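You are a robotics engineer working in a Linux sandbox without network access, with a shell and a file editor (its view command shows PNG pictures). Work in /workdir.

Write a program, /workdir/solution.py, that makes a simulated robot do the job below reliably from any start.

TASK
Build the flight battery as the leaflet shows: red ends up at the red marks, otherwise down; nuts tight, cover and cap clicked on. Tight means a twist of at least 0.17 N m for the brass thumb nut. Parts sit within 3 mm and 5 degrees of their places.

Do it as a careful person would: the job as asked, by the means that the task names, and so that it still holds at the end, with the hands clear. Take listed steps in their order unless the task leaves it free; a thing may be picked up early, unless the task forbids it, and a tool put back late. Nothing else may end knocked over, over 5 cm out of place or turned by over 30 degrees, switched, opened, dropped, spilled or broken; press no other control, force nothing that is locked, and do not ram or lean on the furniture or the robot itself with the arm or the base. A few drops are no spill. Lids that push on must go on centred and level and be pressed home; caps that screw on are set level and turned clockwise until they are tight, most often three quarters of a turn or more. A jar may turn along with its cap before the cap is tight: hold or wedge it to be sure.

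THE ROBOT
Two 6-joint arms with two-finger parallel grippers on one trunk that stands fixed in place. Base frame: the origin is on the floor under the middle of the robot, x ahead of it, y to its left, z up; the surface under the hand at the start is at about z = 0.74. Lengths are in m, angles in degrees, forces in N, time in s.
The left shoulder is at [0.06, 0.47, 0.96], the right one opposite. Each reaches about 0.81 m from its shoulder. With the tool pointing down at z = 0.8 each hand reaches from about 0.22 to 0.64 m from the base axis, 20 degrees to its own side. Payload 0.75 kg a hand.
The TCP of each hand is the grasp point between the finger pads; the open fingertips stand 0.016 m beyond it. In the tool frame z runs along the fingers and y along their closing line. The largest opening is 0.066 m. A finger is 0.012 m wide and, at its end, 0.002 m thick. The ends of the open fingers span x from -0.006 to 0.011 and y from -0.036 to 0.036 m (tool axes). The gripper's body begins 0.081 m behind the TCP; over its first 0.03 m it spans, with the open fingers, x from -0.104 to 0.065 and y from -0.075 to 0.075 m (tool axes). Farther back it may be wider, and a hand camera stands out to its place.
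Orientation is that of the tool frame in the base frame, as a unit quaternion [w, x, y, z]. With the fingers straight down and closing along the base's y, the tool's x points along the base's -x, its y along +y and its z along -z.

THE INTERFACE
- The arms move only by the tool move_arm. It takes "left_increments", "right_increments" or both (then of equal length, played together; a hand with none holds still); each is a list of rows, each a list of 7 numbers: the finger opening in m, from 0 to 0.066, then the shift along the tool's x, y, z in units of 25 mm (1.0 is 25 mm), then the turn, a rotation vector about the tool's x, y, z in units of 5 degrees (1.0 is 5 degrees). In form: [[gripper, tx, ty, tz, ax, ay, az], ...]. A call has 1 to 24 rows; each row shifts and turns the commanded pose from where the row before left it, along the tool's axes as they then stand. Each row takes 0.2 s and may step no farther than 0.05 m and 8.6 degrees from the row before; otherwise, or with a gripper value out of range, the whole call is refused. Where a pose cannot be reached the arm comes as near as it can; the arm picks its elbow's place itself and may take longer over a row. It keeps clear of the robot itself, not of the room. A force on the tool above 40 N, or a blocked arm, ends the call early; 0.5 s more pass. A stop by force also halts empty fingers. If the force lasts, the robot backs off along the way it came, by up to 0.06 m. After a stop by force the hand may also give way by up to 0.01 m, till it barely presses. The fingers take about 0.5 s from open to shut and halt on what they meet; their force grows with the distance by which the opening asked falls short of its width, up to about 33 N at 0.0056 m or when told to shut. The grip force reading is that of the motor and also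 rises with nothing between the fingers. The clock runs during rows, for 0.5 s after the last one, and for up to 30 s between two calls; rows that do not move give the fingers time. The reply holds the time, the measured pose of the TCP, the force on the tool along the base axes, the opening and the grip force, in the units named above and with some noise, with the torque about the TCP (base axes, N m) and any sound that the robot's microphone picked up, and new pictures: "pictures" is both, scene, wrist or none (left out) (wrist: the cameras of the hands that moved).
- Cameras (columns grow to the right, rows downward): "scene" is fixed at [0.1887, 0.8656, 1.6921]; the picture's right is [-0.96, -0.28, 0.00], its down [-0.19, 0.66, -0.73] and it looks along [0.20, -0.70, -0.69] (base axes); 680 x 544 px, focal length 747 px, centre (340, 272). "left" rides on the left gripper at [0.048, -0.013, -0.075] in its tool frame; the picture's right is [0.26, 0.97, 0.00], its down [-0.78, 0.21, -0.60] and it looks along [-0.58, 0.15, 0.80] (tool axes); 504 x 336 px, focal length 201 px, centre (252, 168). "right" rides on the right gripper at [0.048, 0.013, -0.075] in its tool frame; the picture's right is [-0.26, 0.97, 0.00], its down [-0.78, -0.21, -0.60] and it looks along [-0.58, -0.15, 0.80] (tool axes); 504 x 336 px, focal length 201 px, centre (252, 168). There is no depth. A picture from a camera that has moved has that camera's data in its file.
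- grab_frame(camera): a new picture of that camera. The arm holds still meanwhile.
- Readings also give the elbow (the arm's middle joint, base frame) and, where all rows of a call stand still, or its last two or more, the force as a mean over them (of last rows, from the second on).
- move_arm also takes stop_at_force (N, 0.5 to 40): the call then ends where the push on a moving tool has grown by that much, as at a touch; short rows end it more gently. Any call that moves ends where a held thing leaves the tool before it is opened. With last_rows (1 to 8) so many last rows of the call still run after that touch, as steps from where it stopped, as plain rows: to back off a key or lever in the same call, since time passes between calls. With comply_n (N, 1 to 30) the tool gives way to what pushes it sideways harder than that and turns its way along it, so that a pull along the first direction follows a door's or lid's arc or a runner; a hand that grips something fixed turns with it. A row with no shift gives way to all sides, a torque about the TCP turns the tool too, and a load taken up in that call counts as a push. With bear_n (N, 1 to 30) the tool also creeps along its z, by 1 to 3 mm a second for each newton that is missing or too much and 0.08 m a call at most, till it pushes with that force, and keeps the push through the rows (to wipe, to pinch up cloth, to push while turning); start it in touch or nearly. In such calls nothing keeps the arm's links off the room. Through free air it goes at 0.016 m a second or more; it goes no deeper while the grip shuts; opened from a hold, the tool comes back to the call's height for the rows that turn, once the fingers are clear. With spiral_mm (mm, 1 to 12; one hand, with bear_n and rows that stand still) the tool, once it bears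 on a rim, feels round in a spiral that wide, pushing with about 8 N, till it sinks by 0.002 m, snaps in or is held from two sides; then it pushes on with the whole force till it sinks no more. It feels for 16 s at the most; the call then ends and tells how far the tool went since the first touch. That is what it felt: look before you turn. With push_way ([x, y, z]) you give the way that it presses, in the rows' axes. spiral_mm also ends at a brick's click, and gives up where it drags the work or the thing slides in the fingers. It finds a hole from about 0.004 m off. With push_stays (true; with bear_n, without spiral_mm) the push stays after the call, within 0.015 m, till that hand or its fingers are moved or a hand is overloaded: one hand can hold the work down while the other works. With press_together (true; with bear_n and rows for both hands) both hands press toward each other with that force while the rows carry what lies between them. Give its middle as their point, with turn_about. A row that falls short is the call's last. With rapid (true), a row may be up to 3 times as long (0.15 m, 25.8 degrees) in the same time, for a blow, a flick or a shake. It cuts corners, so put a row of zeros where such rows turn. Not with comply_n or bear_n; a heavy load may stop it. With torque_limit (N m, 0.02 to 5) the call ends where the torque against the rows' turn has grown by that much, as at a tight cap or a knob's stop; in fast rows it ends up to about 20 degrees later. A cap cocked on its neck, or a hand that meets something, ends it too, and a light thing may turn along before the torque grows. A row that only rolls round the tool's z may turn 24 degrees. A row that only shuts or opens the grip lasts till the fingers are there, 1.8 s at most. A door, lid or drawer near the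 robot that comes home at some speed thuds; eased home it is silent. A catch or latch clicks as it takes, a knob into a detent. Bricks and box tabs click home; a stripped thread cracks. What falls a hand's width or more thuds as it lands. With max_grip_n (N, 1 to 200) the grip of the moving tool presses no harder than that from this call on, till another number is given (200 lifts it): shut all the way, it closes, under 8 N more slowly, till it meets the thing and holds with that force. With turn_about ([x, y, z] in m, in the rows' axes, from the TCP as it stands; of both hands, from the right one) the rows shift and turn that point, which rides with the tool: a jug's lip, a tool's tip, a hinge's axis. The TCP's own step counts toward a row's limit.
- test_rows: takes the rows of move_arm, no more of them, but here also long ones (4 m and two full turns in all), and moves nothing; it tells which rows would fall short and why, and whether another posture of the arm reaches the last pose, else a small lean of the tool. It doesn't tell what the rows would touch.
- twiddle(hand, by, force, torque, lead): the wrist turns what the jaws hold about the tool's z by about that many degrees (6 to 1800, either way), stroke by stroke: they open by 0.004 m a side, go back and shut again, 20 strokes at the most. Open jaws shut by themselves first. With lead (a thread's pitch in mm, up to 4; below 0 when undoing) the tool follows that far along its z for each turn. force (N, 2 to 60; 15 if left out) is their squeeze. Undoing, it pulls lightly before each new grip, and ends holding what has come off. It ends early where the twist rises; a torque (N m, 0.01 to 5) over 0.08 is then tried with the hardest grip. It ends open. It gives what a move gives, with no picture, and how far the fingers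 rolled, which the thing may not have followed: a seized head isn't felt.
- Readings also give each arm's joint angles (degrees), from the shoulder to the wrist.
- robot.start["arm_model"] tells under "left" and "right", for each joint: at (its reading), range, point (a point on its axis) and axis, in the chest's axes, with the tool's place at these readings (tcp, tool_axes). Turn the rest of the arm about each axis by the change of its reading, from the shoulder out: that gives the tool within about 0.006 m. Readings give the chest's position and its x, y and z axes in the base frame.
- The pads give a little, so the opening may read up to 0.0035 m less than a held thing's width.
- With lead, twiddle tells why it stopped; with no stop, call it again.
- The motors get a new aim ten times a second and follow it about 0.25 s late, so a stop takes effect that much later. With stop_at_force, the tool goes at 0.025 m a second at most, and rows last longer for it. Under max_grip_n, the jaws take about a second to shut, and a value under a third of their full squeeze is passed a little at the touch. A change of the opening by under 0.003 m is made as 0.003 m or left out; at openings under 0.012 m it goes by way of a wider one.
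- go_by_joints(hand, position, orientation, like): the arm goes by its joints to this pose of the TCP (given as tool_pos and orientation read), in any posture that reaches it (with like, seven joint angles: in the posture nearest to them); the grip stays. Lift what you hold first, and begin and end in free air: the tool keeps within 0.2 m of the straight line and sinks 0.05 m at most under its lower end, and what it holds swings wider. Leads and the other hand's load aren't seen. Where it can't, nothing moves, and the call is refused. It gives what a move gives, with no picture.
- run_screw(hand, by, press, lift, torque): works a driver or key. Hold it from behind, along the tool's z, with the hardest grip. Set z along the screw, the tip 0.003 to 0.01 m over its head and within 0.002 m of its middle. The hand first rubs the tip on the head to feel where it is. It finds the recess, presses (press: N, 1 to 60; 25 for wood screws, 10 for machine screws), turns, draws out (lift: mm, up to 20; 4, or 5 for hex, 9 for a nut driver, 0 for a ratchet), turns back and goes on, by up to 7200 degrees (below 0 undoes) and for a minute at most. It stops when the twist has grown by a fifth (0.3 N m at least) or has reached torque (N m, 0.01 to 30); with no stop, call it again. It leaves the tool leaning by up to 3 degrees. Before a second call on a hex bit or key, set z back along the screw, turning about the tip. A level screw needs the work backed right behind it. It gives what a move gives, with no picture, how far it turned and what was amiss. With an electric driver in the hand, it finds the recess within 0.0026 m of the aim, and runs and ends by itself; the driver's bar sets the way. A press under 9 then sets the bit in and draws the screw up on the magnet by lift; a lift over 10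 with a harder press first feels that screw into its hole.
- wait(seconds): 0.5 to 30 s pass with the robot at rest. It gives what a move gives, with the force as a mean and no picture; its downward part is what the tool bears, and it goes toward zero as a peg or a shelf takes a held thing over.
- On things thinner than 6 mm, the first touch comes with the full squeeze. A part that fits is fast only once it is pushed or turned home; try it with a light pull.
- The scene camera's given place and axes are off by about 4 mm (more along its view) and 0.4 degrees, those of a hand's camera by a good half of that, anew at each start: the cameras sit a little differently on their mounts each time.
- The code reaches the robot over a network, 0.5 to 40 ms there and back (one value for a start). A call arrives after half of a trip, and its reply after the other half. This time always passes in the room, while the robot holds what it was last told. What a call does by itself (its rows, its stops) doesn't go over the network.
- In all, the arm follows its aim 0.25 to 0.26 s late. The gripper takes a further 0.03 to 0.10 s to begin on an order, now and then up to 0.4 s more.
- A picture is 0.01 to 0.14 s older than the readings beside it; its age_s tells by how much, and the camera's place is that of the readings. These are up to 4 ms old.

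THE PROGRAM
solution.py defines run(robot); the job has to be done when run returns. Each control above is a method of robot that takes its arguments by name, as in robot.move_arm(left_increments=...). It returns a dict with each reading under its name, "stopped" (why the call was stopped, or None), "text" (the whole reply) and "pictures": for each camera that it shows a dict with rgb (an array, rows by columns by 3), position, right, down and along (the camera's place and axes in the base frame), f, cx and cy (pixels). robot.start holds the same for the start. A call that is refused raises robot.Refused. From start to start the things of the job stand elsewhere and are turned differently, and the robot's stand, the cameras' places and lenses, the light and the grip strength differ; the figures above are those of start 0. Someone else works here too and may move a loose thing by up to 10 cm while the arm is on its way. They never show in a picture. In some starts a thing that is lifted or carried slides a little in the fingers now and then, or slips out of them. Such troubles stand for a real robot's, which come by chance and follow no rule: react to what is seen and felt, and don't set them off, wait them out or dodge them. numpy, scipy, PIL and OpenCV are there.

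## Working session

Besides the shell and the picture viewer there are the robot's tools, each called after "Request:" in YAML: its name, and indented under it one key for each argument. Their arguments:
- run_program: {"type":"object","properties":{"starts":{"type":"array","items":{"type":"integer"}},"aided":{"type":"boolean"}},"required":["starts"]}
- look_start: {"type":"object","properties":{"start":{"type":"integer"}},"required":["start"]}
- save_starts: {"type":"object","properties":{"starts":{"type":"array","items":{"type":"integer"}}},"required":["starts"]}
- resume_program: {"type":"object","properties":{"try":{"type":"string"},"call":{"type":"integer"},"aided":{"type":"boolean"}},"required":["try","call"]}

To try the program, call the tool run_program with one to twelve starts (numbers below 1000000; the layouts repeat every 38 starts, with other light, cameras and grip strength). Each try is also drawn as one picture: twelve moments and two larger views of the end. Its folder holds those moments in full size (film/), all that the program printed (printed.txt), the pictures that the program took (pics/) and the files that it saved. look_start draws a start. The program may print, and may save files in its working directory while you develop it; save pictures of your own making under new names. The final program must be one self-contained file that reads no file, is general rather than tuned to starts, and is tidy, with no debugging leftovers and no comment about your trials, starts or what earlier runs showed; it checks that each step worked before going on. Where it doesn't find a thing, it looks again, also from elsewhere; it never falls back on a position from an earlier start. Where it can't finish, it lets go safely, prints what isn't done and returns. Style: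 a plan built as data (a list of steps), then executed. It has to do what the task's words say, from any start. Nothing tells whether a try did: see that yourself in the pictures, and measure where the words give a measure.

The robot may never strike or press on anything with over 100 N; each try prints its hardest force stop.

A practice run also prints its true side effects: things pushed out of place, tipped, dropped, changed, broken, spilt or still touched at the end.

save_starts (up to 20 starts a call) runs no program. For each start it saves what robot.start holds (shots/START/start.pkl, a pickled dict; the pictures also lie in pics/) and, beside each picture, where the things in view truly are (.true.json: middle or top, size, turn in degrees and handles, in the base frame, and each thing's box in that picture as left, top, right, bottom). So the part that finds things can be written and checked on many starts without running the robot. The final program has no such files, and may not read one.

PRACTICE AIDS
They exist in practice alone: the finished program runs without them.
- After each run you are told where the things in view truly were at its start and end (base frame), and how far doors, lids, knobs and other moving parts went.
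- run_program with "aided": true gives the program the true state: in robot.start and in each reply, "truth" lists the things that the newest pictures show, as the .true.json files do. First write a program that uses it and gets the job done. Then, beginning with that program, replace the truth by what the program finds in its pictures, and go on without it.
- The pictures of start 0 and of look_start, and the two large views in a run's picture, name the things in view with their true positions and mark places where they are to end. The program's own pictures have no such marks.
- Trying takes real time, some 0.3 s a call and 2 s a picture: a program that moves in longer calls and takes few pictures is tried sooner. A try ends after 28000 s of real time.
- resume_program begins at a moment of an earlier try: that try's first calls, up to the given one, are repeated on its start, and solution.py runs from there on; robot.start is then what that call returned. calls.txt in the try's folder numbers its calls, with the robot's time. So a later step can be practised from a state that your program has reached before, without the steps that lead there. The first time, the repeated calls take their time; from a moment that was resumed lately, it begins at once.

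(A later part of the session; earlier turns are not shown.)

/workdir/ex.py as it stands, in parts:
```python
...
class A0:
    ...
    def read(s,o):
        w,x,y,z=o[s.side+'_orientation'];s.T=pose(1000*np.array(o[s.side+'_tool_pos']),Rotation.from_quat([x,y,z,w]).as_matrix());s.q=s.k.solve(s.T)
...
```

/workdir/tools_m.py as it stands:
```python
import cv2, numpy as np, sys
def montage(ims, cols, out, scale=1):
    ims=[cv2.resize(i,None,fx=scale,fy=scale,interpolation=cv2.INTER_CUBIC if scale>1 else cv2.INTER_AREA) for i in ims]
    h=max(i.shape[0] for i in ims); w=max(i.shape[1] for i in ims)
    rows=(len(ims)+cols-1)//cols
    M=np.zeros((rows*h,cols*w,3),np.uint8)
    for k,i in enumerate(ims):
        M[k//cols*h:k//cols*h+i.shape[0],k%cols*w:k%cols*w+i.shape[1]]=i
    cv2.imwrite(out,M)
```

```bash
cd /workdir && cat src/c_view.py src/d_arm.py src/e_world.py ex.py lib/dev.py
```

```text
# ------------------------------------------------------------------ pictures

class Body:
    def __init__(self, kind, shape, T):
        self.kind, self.shape, self.T = kind, shape, T


def cast(bodies, eye, rays):
    """Depth, expected colour and index of the body that each ray meets first (-1: the table)."""
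    depth = np.where(rays[:, 2] < -1e-6, (TABLE - eye[2]) / np.minimum(rays[:, 2], -1e-6), np.inf) + 0.5
    colour = np.tile(BEIGE, (len(rays), 1))
    owner = np.full(len(rays), -1)
    for k, body in enumerate(bodies):
        to = apply(body.T, body.shape.middle) - eye
        rows = np.flatnonzero(to @ to - np.maximum(rays @ to, 0) ** 2 < body.shape.radius ** 2)
        if not len(rows):
            continue
        start, ways = apply(inverse(body.T), eye), rays[rows] @ body.T[:3, :3]
        for solid in body.shape.solids:
            t, wall = solid.hit(start, ways)
            first = np.flatnonzero(t < depth[rows])
            top = start[2] + t[first] * ways[first, 2] > solid.span[1] - 1e-3
            shade = np.where(wall[first], 0.35, np.where(top, 1.0, 0.7))
            depth[rows[first]], owner[rows[first]] = t[first], k
            colour[rows[first]] = shade[:, None] * solid.colour
    return depth, colour, owner


class Edges:
    """Points on model edges that a picture should show, with the colour step across each."""

    def __init__(self, **columns):
        self.__dict__.update(columns)

    def __len__(self):
        return len(self.point)

    def __getitem__(self, rows):
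        return Edges(**{name: column[rows] for name, column in self.__dict__.items()})


class View:
    """A picture, with the pose T of its camera (x right, y down, z ahead)."""

    def __init__(self, picture):
        self.rgb = np.array(picture["rgb"], np.float32)
        self.f, self.centre = picture["f"], np.array([picture["cx"], picture["cy"]]) - 0.5
        axes = Rotation.from_matrix(np.c_[picture["right"], picture["down"], picture["along"]])
        self.T = pose(1000 * np.array(picture["position"]), axes.as_matrix())
        self.size = np.array(self.rgb.shape[1::-1])
        self.slopes = {}

    @property
    def eye(self):
        return self.T[:3, 3]

    def project(self, points):
        local = (points - self.eye) @ self.T[:3, :3]
        return np.where(local[..., 2:] > 5, local[..., :2] / np.maximum(local[..., 2:], 5), 99) * self.f + self.centre

    def rays(self, pixels):
        return unit(np.c_[(pixels - self.centre) / self.f, np.ones(len(pixels))] @ self.T[:3, :3].T)

    def inside(self, pixels, margin=3):
        return ((pixels >= margin) & (pixels <= self.size - 1 - margin)).all(-1)

    def on_level(self, pixels, z):
        rays = self.rays(pixels)
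        return self.eye + rays * ((z - self.eye[2]) / np.minimum(rays[:, 2:], -0.02))

    def sample(self, pixels, image=None, mode=cv2.INTER_LINEAR):
        where = np.ascontiguousarray(pixels, np.float32).reshape(len(pixels), -1, 2)
        found = cv2.remap(self.rgb if image is None else image, where, None, mode, borderMode=cv2.BORDER_REPLICATE)
        return found.reshape(pixels.shape[:-1] + (-1,))

    def silhouette(self, bodies):
        """Mask of the pixels that these bodies cover."""
        mask = np.zeros(self.rgb.shape[:2], np.uint8)
        for body in bodies:
            for solid in body.shape.solids:
                points = apply(body.T, solid.corners)
                pixels = self.project(points[(points - self.eye) @ self.T[:3, 2] > 6])
                if len(pixels) > 2:
                    cv2.fillConvexPoly(mask, cv2.convexHull(np.clip(pixels, -3000, 3000).astype(np.int32)), 1)
        return mask

    def balance(self, bodies, gain):
        """Scales the colours so that the bare table is beige; the old gain serves if little of it shows."""
        grid = np.array([(x, y, TABLE) for x in range(300, 700, 12) for y in range(-380, 340, 12)], float)
        pixels = self.project(grid)
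        pixels = pixels[self.inside(pixels)].astype(int)
        pixels = pixels[self.silhouette(bodies)[pixels[:, 1], pixels[:, 0]] == 0]
        colours = self.rgb[pixels[:, 1], pixels[:, 0]]
        if len(colours) > 40:
            gain = BEIGE / np.median(colours[colours.sum(1) > 0.7 * np.percentile(colours.sum(1), 80)], axis=0)
        self.rgb *= gain
        return gain

    def flow(self, points):
        """How the pixels of points move with a twist about the origin of the base frame."""
        R = self.T[:3, :3]
        local = (points - self.eye) @ R
        g = self.f / local[:, 2, None, None] * (R.T[:2] - (local[:, :2] / local[:, 2:])[:, :, None] * R[:, 2])
        return np.concatenate([g, np.cross(points[:, None], g)], axis=2)

    def trace(self, bodies, wanted, spacing=2.0):
        """The edges of the wanted bodies that are neither hidden nor crowded by other edges."""
        columns = []
        for body in wanted:
            eye = apply(inverse(body.T), self.eye)
            rows = np.vstack([s.outline(eye) for s in body.shape.solids if s.traced])
            point = apply(body.T, rows[:, :3])
            pixel = self.project(point)
            run = self.project(point + rows[:, 3:] @ body.T[:3, :3].T) - pixel
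            length = norm(run, axis=1) * self.inside(pixel)
            keep = np.diff(np.floor(np.cumsum(length) / spacing), prepend=0) > 0
            columns.append(np.c_[point, pixel, unit(run)[:, ::-1] * (1, -1),
                                 np.full(len(point), bodies.index(body))][keep])
        table = np.vstack(columns)
        edges = Edges(point=table[:, :3], pixel=table[:, 3:5], normal=table[:, 5:7], owner=table[:, 7].astype(int))
        way = edges.point - self.eye
        edges = edges[cast(bodies, self.eye, unit(way))[0] > norm(way, axis=1) - 0.7]
        sides = np.array([-0.4, 0.4, -1.8, 1.8])[:, None, None] * edges.normal + edges.pixel
        _, colour, owner = cast(bodies, self.eye, self.rays(sides.reshape(-1, 2)))
        colour, owner = colour.reshape(4, len(edges), 3), owner.reshape(4, len(edges))
        edges.step = colour[3] - colour[2]
        edges.outward = (owner[2] == edges.owner) * 1.0 - (owner[3] == edges.owner)
        clean = (norm(colour[:2] - colour[2:], axis=2) < 0.5 * norm(edges.step, axis=1)).all(0)
        rough = np.array([b.kind == "hand" for b in bodies] + [False])
        hidden = rough[owner].any(0) & ~rough[edges.owner]
        return edges[clean & ~hidden & (norm(edges.step, axis=1) > 12)]

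    def response(self, edges, pixels, blur):
        """How well the picture shows each edge at the given pixels (edges by trials by 2), 0 to 1."""
        if blur not in self.slopes:
            soft = cv2.GaussianBlur(self.rgb, (0, 0), blur)
            self.slopes[blur] = [cv2.Sobel(soft, -1, *d, ksize=1, scale=0.5) for d in ((1, 0), (0, 1))]
        gx, gy = (np.einsum("nmc,nc->nm", self.sample(pixels, s), unit(edges.step)) for s in self.slopes[blur])
        nx, ny = edges.normal.T[:, :, None]
        across = gx * nx + gy * ny - 0.7 * np.abs(gy * nx - gx * ny)
        expected = norm(edges.step, axis=1)[:, None] / (2.5 * np.hypot(blur, 1.0))
        return np.tanh(np.maximum(across, 0) / (0.6 * expected))

    def measure(self, edges, reach):
        """Offset of each edge in the picture along its normal (pixels), and the trust in it."""
        offsets = np.arange(-reach - 2, reach + 2.01, 0.5)
        along = edges.normal[:, ::-1] * (1, -1)
        spots = edges.pixel[:, None] + offsets[:, None] * edges.normal[:, None]
        profile = sum(self.sample(spots + k * along[:, None], mode=cv2.INTER_CUBIC) for k in (-0.7, 0, 0.7)) / 3
        slope, linear = (np.einsum("nkc,nc->nk", p[:, 2:] - p[:, :-2], unit(edges.step))
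                         for p in (profile, np.maximum(profile, 0) ** 1.8))
        offsets = offsets[1:-1]
        peaks = (slope[:, 1:-1] >= slope[:, :-2]) & (slope[:, 1:-1] > slope[:, 2:])
        favour = np.exp(-0.5 * (offsets[1:-1] / reach) ** 2) * (np.abs(offsets[1:-1]) <= reach)
        best = (slope[:, 1:-1] * peaks * favour).argmax(1) + 1
        rows = np.arange(len(edges))
        height = slope[rows, best] * peaks[rows, best - 1]
        linear = linear * (np.abs(offsets - offsets[best, None]) <= 2)
        lobe = np.maximum(linear - 0.4 * linear.max(1, keepdims=True), 0)
        offset = lobe @ offsets / np.maximum(lobe.sum(1), 1e-6)
        trust = np.clip(height / (0.08 * norm(edges.step, axis=1) + 3) - 0.5, 0, 1)
        return offset, trust * (np.abs(offsets[best]) <= reach)


# ---------------------------------------------------------------------- arms

UPPER_ARM, FOREARM, HAND = np.array([59.5, 0, 300]), 300.0, 199.8
LOWEST, HIGHEST = rad([-170, -100, 19, -170, 8, -170]), rad([170, 68, 165, 170, 120, 170])
DOWN = np.diag([-1.0, 1, -1])


def leaning(azimuth, lean, roll=0.0):
    """Tool axes: fingers down, leaning out toward the azimuth, rolled about their own axis (degrees)."""
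    return about(2, rad(azimuth)) @ about(1, -rad(lean)) @ DOWN @ about(2, rad(roll))


class Linkage:
    """The joints of one arm: waist, shoulder, elbow, forearm roll, wrist pitch, wrist roll."""

    def __init__(self, shoulder):
        self.shoulder = np.array(shoulder, float)

    def chain(self, q):
        """Tool pose, joint axes and a point on each axis."""
        waist = about(2, q[0])
        fore = waist @ about(1, q[1] + q[2])
        rolled = fore @ about(2, q[3])
        tool = rolled @ about(1, q[4]) @ about(2, q[5])
        elbow = self.shoulder + waist @ about(1, q[1]) @ UPPER_ARM
        wrist = elbow + FOREARM * fore[:, 2]
        axes = np.array([Z, waist[:, 1], waist[:, 1], fore[:, 2], rolled[:, 1], tool[:, 2]])
        return pose(wrist + HAND * tool[:, 2], tool), axes, np.array([self.shoulder] * 2 + [elbow] + [wrist] * 3)

    def solve(self, T):
        """Joint angles for a tool pose; beyond its reach the arm is stretched toward it."""
        x, y, z = T[:3, 3] - HAND * T[:3, 2] - self.shoulder
        upper, offset = norm(UPPER_ARM), np.arctan2(UPPER_ARM[0], UPPER_ARM[2])
        bend = np.arccos(np.clip((x * x + y * y + z * z - upper ** 2 - FOREARM ** 2) / (2 * upper * FOREARM), -1, 1))
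        waist = np.arctan2(y, x)
        lift = np.arctan2(np.hypot(x, y), z) - np.arctan2(FOREARM * np.sin(bend), upper + FOREARM * np.cos(bend))
        M = (about(2, waist) @ about(1, lift + bend)).T @ T[:3, :3]
        return np.array([waist, lift - offset, bend + offset, np.arctan2(M[1, 2], M[0, 2]),
                         np.arccos(np.clip(M[2, 2], -1, 1)), np.arctan2(M[2, 1], -M[2, 0])])

    @staticmethod
    def spare(q):
        """Degrees left to the nearest joint limit."""
        return deg(min((q - LOWEST).min(), (HIGHEST - q).min()))


# ------------------------------------------------------- what is known so far

class Thing:
    """A part: its pose in the base frame or, while it is held, in the axes of that hand."""

    def __init__(self, kind, T):
        self.kind, self.shape, self.rest, self.hand = kind, SHAPES[kind], T, None
        self.placed = False

    @property
    def T(self):
        return self.rest if self.hand is None else self.hand.T @ self.rest

    def correct(self, twist):
        self.rest = nudged(self.rest, twist)

    def motion(self, size):
        """How its pose depends on the unknowns, as a twist about the origin."""
        M = np.zeros((6, size)) if self.hand is None else self.hand.motion(size)
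        M[:, self.rows] = twist_at(self.T[:3, 3], np.eye(3) if self.hand is None else self.hand.T[:3, :3])
        return M


class World:
    """The things and the arms' errors, kept in one Kalman filter that the pictures feed."""

    def __init__(self, arms):
        self.arms, self.things, self.members = arms, [], []
        self.P = np.zeros((0, 0))
        self.random = np.random.default_rng(0)
        for arm in arms:
            self.enrol(arm, arm.DOUBT)

    def enrol(self, member, doubt):
        member.rows = slice(len(self.P), len(self.P) + len(doubt))
        self.P = np.pad(self.P, (0, len(doubt)))
        self.P[member.rows, member.rows] = np.diag(doubt ** 2)
        self.members.append(member)

    def add(self, kind, T, doubt):
        thing = Thing(kind, T)
        self.enrol(thing, doubt)
        self.things.append(thing)
        return thing

    def loosen(self, thing, doubt, point=None):
        """Adds doubt to a thing's pose; the turn is about a point in the frame that it rests in."""
        B = twist_at(np.zeros(3) if point is None else point - thing.rest[:3, 3])
        self.P[thing.rows, thing.rows] += B @ np.diag(doubt ** 2) @ B.T

    def put(self, thing, T, doubt, hand=None, point=None):
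        """Starts a thing's pose afresh, at rest or in a hand."""
        thing.rest, thing.hand = T, hand
        self.P[thing.rows, :] = self.P[:, thing.rows] = 0
        self.loosen(thing, doubt, point)

    def drift(self, arm, distance):
        """The part of an arm's error that depends on its posture fades and renews as it moves."""
        keep = np.exp(-distance / 150.0)
        rows = slice(arm.rows.stop - 6, arm.rows.stop)
        self.P[rows, :] *= keep
        self.P[:, rows] *= keep
        self.P[rows, rows] += np.diag(arm.DOUBT[-6:] ** 2 * (1 - keep ** 2) + spread(0.1, 0.03) ** 2)
        arm.correct(np.r_[np.zeros(12), (keep - 1) * arm.sway])

    def of(self, kind):
        return [t for t in self.things if t.kind.startswith(kind)]

    @property
    def base(self):
        return self.of("base")[0]

    def bodies(self):
        leaflet = [Body("leaflet", SHAPES["leaflet"], t.T) for t in self.of("base")]
        return self.things + self.arms + leaflet

    def step(self, change, view):
        for member in self.members:
            if change[member.rows].any():
                member.correct(change[member.rows])
        view.T = view.arm.camera

    def sight(self, view, body, within=None, least=0.6):
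        """Fits a body's edges to a picture. If enough of them show, all estimates are updated.

        Returns the share of its edges that were found, or None if too few of them are in view.
        """
        size = len(self.P)
        centre = apply(body.T, body.shape.middle)
        A = twist_at(-centre) @ (body.motion(size) - view.arm.camera_motion(size))
        S = A @ self.P @ A.T + np.diag(spread(0.01, 0.005) ** 2)
        gain = self.P @ A.T @ np.linalg.inv(S)
        memory = [(m, dict(m.__dict__)) for m in self.members]
        edges = view.trace(self.bodies(), [body], 2.0)
        if len(edges) < 14:
            return None
        twist, blur = self.search(view, edges[::1 + len(edges) // 160], centre, S, within)
        self.step(gain @ twist, view)
        for reach in (3.0, 2.0, 1.5) if blur else (2.0, 1.5):
            if blur:
                edges, blur = view.trace(self.bodies(), [body], 2.0), reach > 2
                if len(edges) < 14:
                    break
            else:
                edges.point = apply(body.T @ inverse(before), edges.point) if reach < 2 else view_points
            before = body.T
        return None
import pickle,time
LOG=[]
class A0:
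    def __init__(s,robot,side):
        s.r=robot;s.side=side;s.sg=1 if side=='right' else -1;s.k=Linkage((60,-470*s.sg,960));s.read(robot.start);s.cmd=s.T.copy();s.g=.066
    def read(s,o):
        w,x,y,z=o[s.side+'_orientation'];s.T=pose(1000*np.array(o[s.side+'_tool_pos']),Rotation.from_quat([x,y,z,w]).as_matrix());s.q=s.k.solve(s.T)
    def go(s,Ts,tag=None,hold=2):
        rows=[]
        for T in Ts:
            q0,q1=s.k.solve(s.cmd),s.k.solve(T)
            n=int(max(norm(T[:3,3]-s.cmd[:3,3])/32,deg(abs(q1-q0)).max()/6,deg(norm(twist_between(s.cmd,T)[3:]))/6))+1
            for i in range(1,n+1):
                N=s.k.chain(q0+(q1-q0)*i/n)[0];d=inverse(s.cmd)@N;s.cmd=N
                rows.append([s.g,*(d[:3,3]/25),*(deg(turn_of(d[:3,:3]))/5)])
        rows+=[[s.g,0,0,0,0,0,0]]*hold
        while rows:
            k={'pictures':'wrist'} if tag and len(rows)<=24 else {}
            o=s.r.move_arm(**{s.side+'_increments':[list(map(float,r)) for r in rows[:24]]},**k);rows=rows[24:]
            if o['stopped']: print('STOP',o['stopped'],tag)
        s.read(o)
        if tag: LOG.append(dict(side=s.side,tag=tag,cmd=s.cmd.copy(),T=s.T.copy(),g=s.g,pic=o['pictures'][s.side],o={k:v for k,v in o.items() if k not in('pictures','text')}))
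        return o
def views(A,target,n,rng,dist,zmin,leans=(0,55),rolls=70,azs=45):
    out=[]
    for i in range(4000):
        az0=deg(np.arctan2(*(np.array(target[:2])-A.k.shoulder[:2])[::-1]))
        R=leaning(az0+rng.uniform(-azs,azs),rng.uniform(*leans),rng.uniform(-rolls,rolls))
        cam=np.array([48,13*A.sg,-75]);ray=unit(np.array([rng.uniform(8,25),rng.uniform(-8,8),30])-cam)
        T=pose(np.array(target)-R@(cam+ray*rng.uniform(*dist)),R);q=A.k.solve(T)
        P=apply(T,[(10,36,16),(10,-36,16),(0,0,16),(65,0,-75),(30,75,-81),(30,-75,-81),(-30,75,-81),(-30,-75,-81),(-104,0,-100)])
        if A.k.spare(q)<3 or q[4]<rad(20) or abs(q[3])>rad(75) or P[:,2].min()<zmin or P[:,0].max()>680 or T[0,3]<250: continue
        if ((P[:,2]<875)&(abs(P[:,0]-575)<50)&(abs(P[:,1]+25)<115)).any(): continue
        if ((P[:,2]<850)&(P[:,0]>585)&(P[:,1]<-120)).any() or ((P[:,2]<845)&(P[:,0]<610)&(P[:,1]>80)).any(): continue
        out.append(T)
        if len(out)==n: break
    return sorted(out,key=lambda T:A.k.solve(T)[5])
def up(T,z=905): return shifted(T,Z*max(0,z-T[2,3]))
def run(robot):
    rng=np.random.default_rng(1);first=abs(robot.start['right_tool_pos'][1]+.1158)<.002
    R,L=A0(robot,'right'),A0(robot,'left')
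    print(robot.test_rows(right_increments=[[.066,0,0,0,0,0,0]]))
    for A in (R,L):
        jobs=[('base',(575,-25,780),12,(150,260),860),('base',(575,-25,780),12,(260,450),860)]
        if first and A is R: jobs+=[('link',(441,-114,746),6,(125,160),765),('nut',(487,-383,747),6,(125,150),765),('board',(557,-256,755),6,(150,220),800),('cover',(650,-240,790),6,(170,260),850),('cap',(690,-370,746),4,(140,200),790)]
        if first and A is L: jobs+=[('rack',(520,225,790),7,(150,260),850),('frame',(654,259,748),7,(140,220),790)]
        if not first: jobs=[(a,b,c,d,900) for a,b,c,d,e in jobs]
        A.go([pose((350,-300*A.sg,1000),leaning(30*A.sg,0))])
        for tag,t,n,d,z in jobs:
            for T in views(A,t,n,rng,d,z): A.go([up(A.cmd),up(T),T],tag)
        A.go([up(A.cmd,950),pose((330,-330*A.sg,1000),leaning(20*A.sg,0))])
        for g in (.066,.04,.02,.01): A.g=g;A.go([],'finger',4)
        A.g=.066
    pickle.dump(LOG,open('log.pkl','wb'))
import sys,glob,json,pickle,os
sys.path.insert(0,'/workdir');sys.path.insert(0,'/workdir/lib')
exec(''.join(open(f).read() for f in sorted(glob.glob('/workdir/src/[a-y]_*.py'))))
from devutil import loadpic,grid
from tools_m import montage
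np.set_printoptions(precision=2,suppress=True,linewidth=160)
def overlay(view,edges,off=None,trust=None,box=None,s=4,gain=1.4,pad=12):
    if box is None:
        lo=np.maximum(edges.pixel.min(0)-pad,0).astype(int);hi=np.minimum(edges.pixel.max(0)+pad,view.size).astype(int)
    else: lo,hi=np.array(box[:2]),np.array(box[2:])
    if s<0: s=-s/max(hi-lo)
    im=np.clip(view.rgb[lo[1]:hi[1],lo[0]:hi[0],::-1],0,255)
    im=cv2.resize((255*(im/255)**(1/gain)).astype('u1'),None,fx=s,fy=s,interpolation=cv2.INTER_CUBIC)
    for i in range(len(edges)):
        p=(edges.pixel[i]+0.5-lo)*s-0.5
        c=(0,255,0) if trust is None or (trust[i]>0.3 and abs(off[i])<0.7) else (0,0,255) if trust[i]>0.3 else (255,0,255)
        cv2.circle(im,tuple(np.round(p*16).astype(int)),14,c,-1,cv2.LINE_AA,4)
    return im
def world_twist(c):
    B=np.eye(6);B[:3,3:]=np.cross(np.eye(3),c);return B   # twist about c -> twist about origin
```

```bash
cd /workdir && cat t8.py lib/cal0.py lib/devutil.py tools_m.py t12.py; cat t5.py t4.py; ls shots/0 shots/0/pics; cat shots/0/pics/*scene*.true.json | head -c 3000
```

```text
exec(open('lib/dev.py').read())
from scipy.optimize import least_squares
cal=pickle.load(open('v/cal.pkl','rb'))
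def torques(K,q):
    T,A,P=K.chain(q);E,W=P[2],P[3]
    M=[(0.8,K.shoulder+.85*(E-K.shoulder),1),(0.75,E+.55*(W-E),2),(0.85,apply(T,(-12,0,-105)),5)]
    return np.array([sum(m*9.81e-3*np.cross(c-P[j],-Z)@A[j] for m,c,last in M if j<=last) for j in range(6)])
for st in cal:
  for model in ('off','off+flex','off+flex+sign'):
    K={s:Linkage((60,-470*g,960)) for s,g in (('right',1),('left',-1))};R=cal[st]
    for r in R:
        r['q']=K[r['side']].solve(r['tool']);r['tau']=torques(K[r['side']],r['q'])
        C=np.linalg.inv(r['H'])*1.0**2+np.diag(np.r_[[.3]*3,rad([.1]*3)]**2);r['W']=np.linalg.cholesky(np.linalg.inv(C)).T
    pri=np.r_[np.tile(np.r_[[3]*6,[2 if 'flex' in model else 1e-4]*6,[.5 if 'sign' in model else 1e-4]*6,[3]*3,[.3]*3],2),[10,10,.5] if st else [.3,.3,.3]]
    c0=np.array([575,-30,746] if st==0 else [580,-36,746.])
    def errs(x):
        B=flat(*(c0+(x[-3],x[-2],0)),x[-1])@flat(*-c0);out=[]
        for r in R:
            p=x[:24] if r['side']=='right' else x[24:48];k=K[r['side']]
            T=k.chain(r['q']+rad(p[:6]+p[6:12]*r['tau']+p[12:18]*np.tanh(r['tau']/.02)))[0]@nudged(inverse(r['tool'])@r['T0'],np.r_[p[18:21],rad(p[21:24])])
            out.append((twist_between(r['T'],inverse(B)@T),apply(B@r['T']@inverse(T),c0+(0,0,35))-apply(B,c0+(0,0,35))+apply(B,c0+(0,0,35))-(c0+(0,0,35))))
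        return out
    def f(z): return np.r_[np.concatenate([r['W']@e[0] for r,e in zip(R,errs(z*pri))]),z]
    s=least_squares(f,np.zeros(51),loss='soft_l1',f_scale=2);x=s.x*pri
    E=errs(x);print(st,model,'rms chi',np.sqrt((s.fun[:-51]**2).mean()).round(2),'cam pos',np.std([e[0][:3] for e in E],0),'rot',deg(np.std([e[0][3:] for e in E],0)),'at base',np.std([e[1] for e in E],0),'base',x[-3:])
    if model!='off':
        for p in (x[:24],x[24:48]): print('   off',p[:6],'flex',p[6:12],'sign',p[12:18],'eye',p[18:])
print(np.array([r['tau'] for r in R]).min(0),np.array([r['tau'] for r in R]).max(0))
CAL={'right':([0.44,-1.21,1.,0.13,-1.92,-2.74],[0,.06,0,.51,.1,-.62],[-1.94,.4,.27,-.33,-.25,-.05]),'left':([1.29,-.22,.05,-3.17,.89,-2.34],[0,.01,-.07,.23,.12,.35],[-.55,.24,-.36,.09,.02,-.03])}
def torques(K,q):
    T,A,P=K.chain(q);E,W=P[2],P[3]
    M=[(0.8,K.shoulder+.85*(E-K.shoulder),1),(0.75,E+.55*(W-E),2),(0.85,apply(T,(-12,0,-105)),5)]
    return np.array([sum(m*9.81e-3*np.cross(c-P[j],-Z)@A[j] for m,c,last in M if j<=last) for j in range(6)])
LOG=pickle.load(open('runs/009_start0/log.pkl','rb'))
def calview(l):
    K=Linkage((60,-470*(1 if l['side']=='right' else -1),960));v=View(l['pic']);q=K.solve(l['T']);o,f,e=map(np.array,CAL[l['side']])
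    v.tool=K.chain(q+rad(o+f*torques(K,q)))[0];v.T=v.tool@nudged(inverse(l['T'])@v.T,np.r_[e[:3],rad(e[3:])]);v.side=l['side'];return v
def crop(v,p,r,size=440,gain=1.5):
    c=v.project(np.array(p,float));h=r*v.f/((p-v.eye)@v.T[:3,2]);s=size/2/h
    M=np.array([[-s,0,size/2+s*c[0]],[0,-s,size/2+s*c[1]]])
    return (255*(np.clip(cv2.warpAffine(v.rgb,M,(size,size),flags=cv2.INTER_CUBIC),0,255)/255)**(1/gain))[...,::-1].astype('u1')
import json,cv2,numpy as np,pickle,glob
def loadpic(path):
    d=json.load(open(path[:-4]+'.json'))
    p={k:(np.array(v) if isinstance(v,list) else v) for k,v in d.items()}
    p['rgb']=cv2.imread(path)[...,::-1].copy()
    return p
def grid(path,x0,y0,x1,y1,s,gain=1.0,step=10):
    im=cv2.imread(path) if isinstance(path,str) else path
    im=im[y0:y1,x0:x1]
    im=(255*(im/255.)**(1/gain)).astype('u1')
    im=cv2.resize(im,None,fx=s,fy=s,interpolation=cv2.INTER_CUBIC)
    for x in range(-(-x0//step)*step,x1,step):
        X=int((x-x0)*s);cv2.line(im,(X,0),(X,8),(0,255,255))
        if x%(2*step)==0: cv2.putText(im,str(x),(X-10,20),0,0.4,(0,255,255))
    for y in range(-(-y0//step)*step,y1,step):
        Y=int((y-y0)*s);cv2.line(im,(0,Y),(8,Y),(0,255,255))
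        if y%(2*step)==0: cv2.putText(im,str(y),(10,Y+4),0,0.4,(0,255,255))
    return im
import cv2, numpy as np, sys
def montage(ims, cols, out, scale=1):
    ims=[cv2.resize(i,None,fx=scale,fy=scale,interpolation=cv2.INTER_CUBIC if scale>1 else cv2.INTER_AREA) for i in ims]
    h=max(i.shape[0] for i in ims); w=max(i.shape[1] for i in ims)
    rows=(len(ims)+cols-1)//cols
    M=np.zeros((rows*h,cols*w,3),np.uint8)
    for k,i in enumerate(ims):
        M[k//cols*h:k//cols*h+i.shape[0],k%cols*w:k%cols*w+i.shape[1]]=i
    cv2.imwrite(out,M)
exec(open('lib/dev.py').read());exec(open('lib/cal0.py').read());exec(open('lib/dims.py').read())
for st,b,t in ((0,(150,360),(22,222)),(7,(187,372),(47,191)),(4,(411,229),(484,107))):
    v=View(loadpic('shots/%d/pics/000_scene.png'%st));p=v.on_level(np.array([b],float),740)[0];r=v.rays(np.array([t],float))[0];print(p,v.eye+r*(p[1]-v.eye[1])/r[1])
l0=[l for l in LOG if l['side']=='right'][0];M=inverse(l0['T'])@View(l0['pic']).T
vs=[]
for n in ('025','027','029','024'):
    pic=loadpic('runs/005_start0/pics/%s_right.png'%n);vs.append(calview(dict(side='right',pic=pic,T=View(pic).T@inverse(M))))
vs+=[calview(l) for l in LOG if l['tag'] in('cover','nut','finger') and l['side']=='right' and l['g']>.06]
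p=vs[1].on_level(np.array([[245.,91]]),747)[0];print(p)
def cap(d): return Shape(rod(YELLOW,d.r,0,d.h))
b=Body('cap',cap(type('o',(),dict(r=10.5,h=14))),flat(p[0],p[1],740));cv=Body('cover',Shape(block(OLIVE,29,81,0,79)),flat(660.2,-234.2,740,1.4))
vs=[v for v in vs if len(v.trace([b,cv]+hand(v),[b]))>15];print(len(vs))
ims=fit_part(cap,dict(r=10.5,h=14),[],b,vs,lambda v:[cv]+hand(v),(4,3,2,1.5))
montage(ims[:8],8,'v/m.png',.5)
__name__='x';exec(open('t3.py').read())
import kin
L=[l for l in pickle.load(open('runs/006_start0/log.pkl','rb')) if 'right' in l['o']['pictures']]
base=Body('base',Shape(*BASE.solids,*NEST.solids),flat(575,-30,746));K=kin.Kin('right');out=[];tw=None
for l in L:
    o=l['o'];v=View(o['pictures']['right']);T0=v.T.copy()
    if tw is not None: v.T=nudged(v.T,tw)
    e,off,tr,_=fitcam(v,base,'right',tw is None);tw=twist_between(T0,v.T)
    q=K.ik(np.array(o['right_tool_pos']),kin.qR(o['right_orientation']))
    tool=pose(1000*np.array(o['right_tool_pos']),kin.qR(o['right_orientation']))
    tt=v.T@inverse(T0)@tool
    qt=K.ik(tt[:3,3]/1000,tt[:3,:3])
    out.append(np.r_[deg(l['qc']),deg(q),deg(qt-q),twist_between(tool,tt)[:3],((tr>.3)&(abs(off)<.7)).mean()])
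out=np.array(out);np.save('v/o.npy',out)
__name__='x';exec(open('t3.py').read());exec(open('lib/dims.py').read())
D.update(mz=7,stop=104,sr=2.9,pz=0,tr=2.9)
def shape(D):
    d=type('o',(),D);p=d.pitch
    holes=[(x*p,y*p,d.hr) for x in (-.5,.5) for y in (-1.5,-.5,.5,1.5)]
    marks=[block(RED,(d.hx+.1-d.mx)/2,d.mw,d.top-d.mz,d.top+.1,np.sign(x)*(d.hx+.1+d.mx)/2,y*p) for x,y in ((-1,1.5),(-1,-.5),(1,.5),(1,-1.5))]
    return Shape(block(SLATE,d.hx,d.hy,0,d.top,holes=holes),block(BLACK,25,50,0,4,traced=False),*marks,*[rod(COPPER,d.cr,3,d.cz,x,y) for x,y,r in holes],
      *[rod((110,100,85),d.sr,d.top,d.sthr,0,s*d.sy) for s in (1,-1)],*[rod((170,170,165),d.tr,d.sthr,d.stop,0,s*d.sy) for s in (1,-1)],
      block(BLUE,d.nx,d.ny,d.pz,d.nz,d.ox,d.oy),block(STEEL,d.px,d.py,-6,d.pz,d.ox,d.oy))
D.update(cr=7,cz=5,ox=0,oy=0)
base=Body('base',shape(D),flat(575,-30,746));items=[]
for n in ('008_right','012_right','018_right','019_right','015_right','043_left','046_left','011_right','013_right','001_right'):
    v=View(loadpic('runs/005_start0/pics/%s.png'%n));side=n[4:];fitcam(v,base,side)
    items.append((v,base,lambda v,side=side:[hand(v,side)],side))
rows=fit_dims(shape,D,[k for k in D if k not in('hy','top')],items)
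montage([overlay(it[0],r[5],r[2],r[3],s=-900) for it,r in zip(items,rows)][1:5],2,'v/m.png')
shots/0:
pics
start.pkl

shots/0/pics:
000_left.json
000_left.png
000_left.true.json
000_right.json
000_right.png
000_right.true.json
000_scene.json
000_scene.png
000_scene.true.json
{"time_s": 0.0, "things": [{"name": "round cell", "centre": [0.47, 0.285, 0.781], "size": [0.021, 0.021, 0.07], "yaw": 112.0, "tilt": 0, "foot_top_z": [0.746, 0.816], "box": [256, 414, 273, 448]}, {"name": "round cell", "centre": [0.517, 0.304, 0.781], "size": [0.021, 0.021, 0.07], "yaw": 112.0, "tilt": 0, "foot_top_z": [0.746, 0.816], "box": [220, 417, 239, 451]}, {"name": "round cell", "centre": [0.489, 0.239, 0.781], "size": [0.021, 0.021, 0.07], "yaw": 112.0, "tilt": 180, "foot_top_z": [0.746, 0.816], "box": [255, 386, 272, 417]}, {"name": "round cell", "centre": [0.536, 0.257, 0.781], "size": [0.021, 0.021, 0.07], "yaw": 112.0, "tilt": 0, "foot_top_z": [0.746, 0.816], "box": [221, 389, 239, 422]}, {"name": "round cell", "centre": [0.508, 0.192, 0.781], "size": [0.021, 0.021, 0.07], "yaw": 112.0, "tilt": 180, "foot_top_z": [0.746, 0.816], "box": [254, 361, 270, 391]}, {"name": "round cell", "centre": [0.554, 0.211, 0.781], "size": [0.021, 0.021, 0.07], "yaw": 112.0, "tilt": 180, "foot_top_z": [0.746, 0.816], "box": [221, 363, 239, 395]}, {"name": "round cell", "centre": [0.527, 0.146, 0.781], "size": [0.021, 0.021, 0.07], "yaw": 112.0, "tilt": 0, "foot_top_z": [0.746, 0.816], "box": [253, 337, 269, 366]}, {"name": "round cell", "centre": [0.573, 0.165, 0.781], "size": [0.021, 0.021, 0.07], "yaw": 112.0, "tilt": 180, "foot_top_z": [0.746, 0.816], "box": [221, 339, 238, 370]}, {"name": "link frame", "centre": [0.654, 0.259, 0.748], "size": [0.148, 0.049, 0.017], "yaw": -97.0, "tilt": 0, "foot_top_z":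 [0.74, 0.757], "box": [122, 369, 201, 451]}, {"name": "copper link", "centre": [0.441, -0.114, 0.746], "size": [0.016, 0.041, 0.013], "yaw": -103.0, "tilt": 0, "foot_top_z": [0.74, 0.753], "box": [344, 269, 367, 283]}, {"name": "copper link", "centre": [0.456, -0.213, 0.746], "size": [0.016, 0.041, 0.013], "yaw": -78.0, "tilt": 0, "foot_top_z": [0.74, 0.753], "box": [351, 236, 372, 246]}, {"name": "copper link", "centre": [0.357, -0.18, 0.746], "size": [0.016, 0.041, 0.013], "yaw": -128.0, "tilt": 0, "foot_top_z": [0.74, 0.753], "box": [397, 254, 417, 270]}, {"name": "copper link", "centre": [0.404, -0.354, 0.746], "size": [0.016, 0.041, 0.013], "yaw": -99.0, "tilt": 0, "foot_top_z": [0.74, 0.753], "box": [393, 197, 414, 209]}, {"name": "balance board", "centre": [0.557, -0.256, 0.756], "size": [0.148, 0.044, 0.033], "yaw": -85.0, "tilt": 0, "foot_top_z": [0.74, 0.773], "box": [300, 197, 336, 245]}, {"name": "brass thumb nut", "centre": [0.487, -0.383, 0.747], "size": [0.025, 0.025, 0.014], "yaw": -71.0, "tilt": 0, "foot_top_z": [0.74, 0.754], "box": [362, 181, 374, 192]}, {"name": "brass thumb nut", "centre": [0.612, -0.416, 0.747], "size": [0.025, 0.025, 0.014], "yaw": -109.0, "tilt": 0, "foot_top_z": [0.74, 0.754], "box": [311, 164, 322, 174]}]}
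```

View /workdir/start0/pics/000_scene.png

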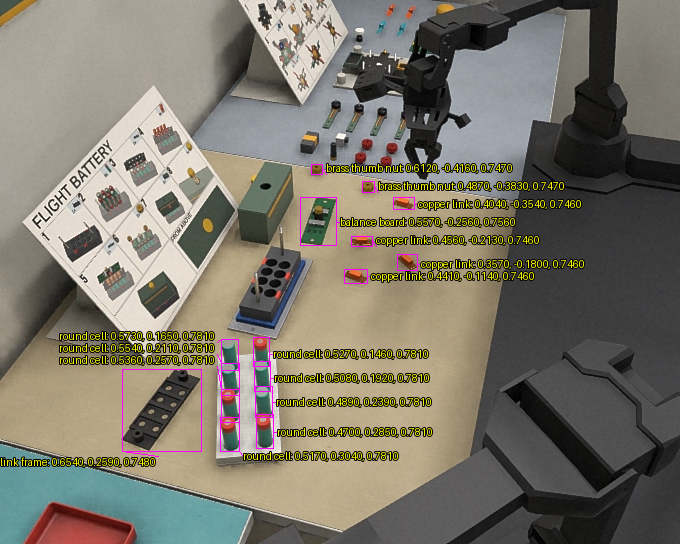

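```bash
cd /workdir && cat > t.py <<'E'
exec(open('lib/dev.py').read())
LOG=pickle.load(open('runs/009_start0/log.pkl','rb'))
print([(i,l['side'][0],l['tag']) for i,l in enumerate(LOG) if i==0 or l['tag']!=LOG[i-1]['tag']])
ims=[LOG[i]['pic']['rgb'][...,::-1] for i in (2,15,20,38,70,84)]
montage(ims,3,'v/m.png',.8)
for s in range(0,20,3):
    st=pickle.load(open('shots/%d/start.pkl'%s,'rb'))
    print(s,st['chest position'],st['left_tool_pos'],st['right_tool_pos'],st['left_orientation'],st['right_orientation'],st['pictures']['left']['f'],st['pictures']['right']['f'],st['left_grip_width'])
print(st.keys())
E
python3 t.py; head -20 runs/007_start0/calls.txt | cut -c1-250
```

```text
[(0, 'r', 'base'), (24, 'r', 'link'), (30, 'r', 'nut'), (36, 'r', 'board'), (42, 'r', 'cover'), (48, 'r', 'finger'), (52, 'l', 'base'), (76, 'l', 'rack'), (83, 'l', 'frame'), (90, 'l', 'finger')]
0 [0.0, 0.0002, 0.9601] [0.3167, 0.7255, 1.0107] [0.3331, -0.1158, 1.0272] [-0.01, -0.001, 1.0, -0.01] [-0.006, -0.003, 1.0, -0.009] 201.2 201.2 0.066
3 [-0.0, 0.0001, 0.96] [0.3165, 0.1592, 1.0538] [0.2685, -0.1068, 1.0617] [-0.007, 0.002, 1.0, 0.009] [-0.005, -0.003, 1.0, -0.009] 201.2 201.2 0.0661
6 [-0.0, 0.0001, 0.9599] [0.337, 0.1077, 1.0233] [0.326, -0.1357, 1.0434] [-0.007, 0.002, 1.0, 0.01] [-0.007, -0.003, 1.0, -0.008] 201.2 201.2 0.0659
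9 [0.0001, 0.0001, 0.9601] [0.3354, 0.1116, 1.0408] [0.3139, -0.1618, 1.0346] [-0.007, 0.002, 1.0, 0.009] [-0.007, -0.003, 1.0, -0.008] 201.2 201.2 0.066
12 [0.0, 0.0, 0.96] [0.4166, 0.1943, 0.9654] [0.3101, -0.1704, 1.0921] [-0.008, 0.001, 1.0, 0.007] [-0.006, -0.003, 1.0, -0.009] 201.2 201.2 0.066
15 [0.0001, 0.0, 0.9603] [0.3274, 0.134, 1.0295] [0.3312, -0.1214, 1.0473] [-0.007, 0.002, 1.0, 0.009] [-0.008, -0.004, 1.0, -0.009] 201.2 201.2 0.066
18 [0.0001, 0.0001, 0.9598] [0.3774, 0.1781, 0.9873] [0.3252, -0.1376, 1.0165] [-0.008, 0.002, 1.0, 0.008] [-0.006, -0.003, 1.0, -0.009] 201.2 201.2 0.0659
dict_keys(['stopped', 'text', 'time_s', 'left_tool_pos', 'left_orientation', 'left_force', 'left_wrist_torque', 'left_grip_width', 'left_finger_force', 'left_joint angles', 'left_elbow', 'right_tool_pos', 'right_orientation', 'right_force', 'right_wrist_torque', 'right_grip_width', 'right_finger_force', 'right_joint angles', 'right_elbow', 'chest position', 'chest axes', 'pictures', 'arm_model'])
1 1.9 s move_arm
2 6.1 s move_arm
3 8.2 s move_arm
4 9.9 s move_arm
5 9.9 s grab_frame
6 11.6 s move_arm
7 11.7 s grab_frame
8 13.4 s move_arm
9 13.4 s grab_frame
10 15.1 s move_arm
11 20.2 s move_arm
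12 20.2 s grab_frame
13 25.8 s move_arm
14 29.9 s move_arm
15 29.9 s grab_frame
16 34.8 s move_arm
17 37.5 s move_arm
18 42.8 s move_arm
19 45.1 s move_arm
20 45.2 s grab_frame
```

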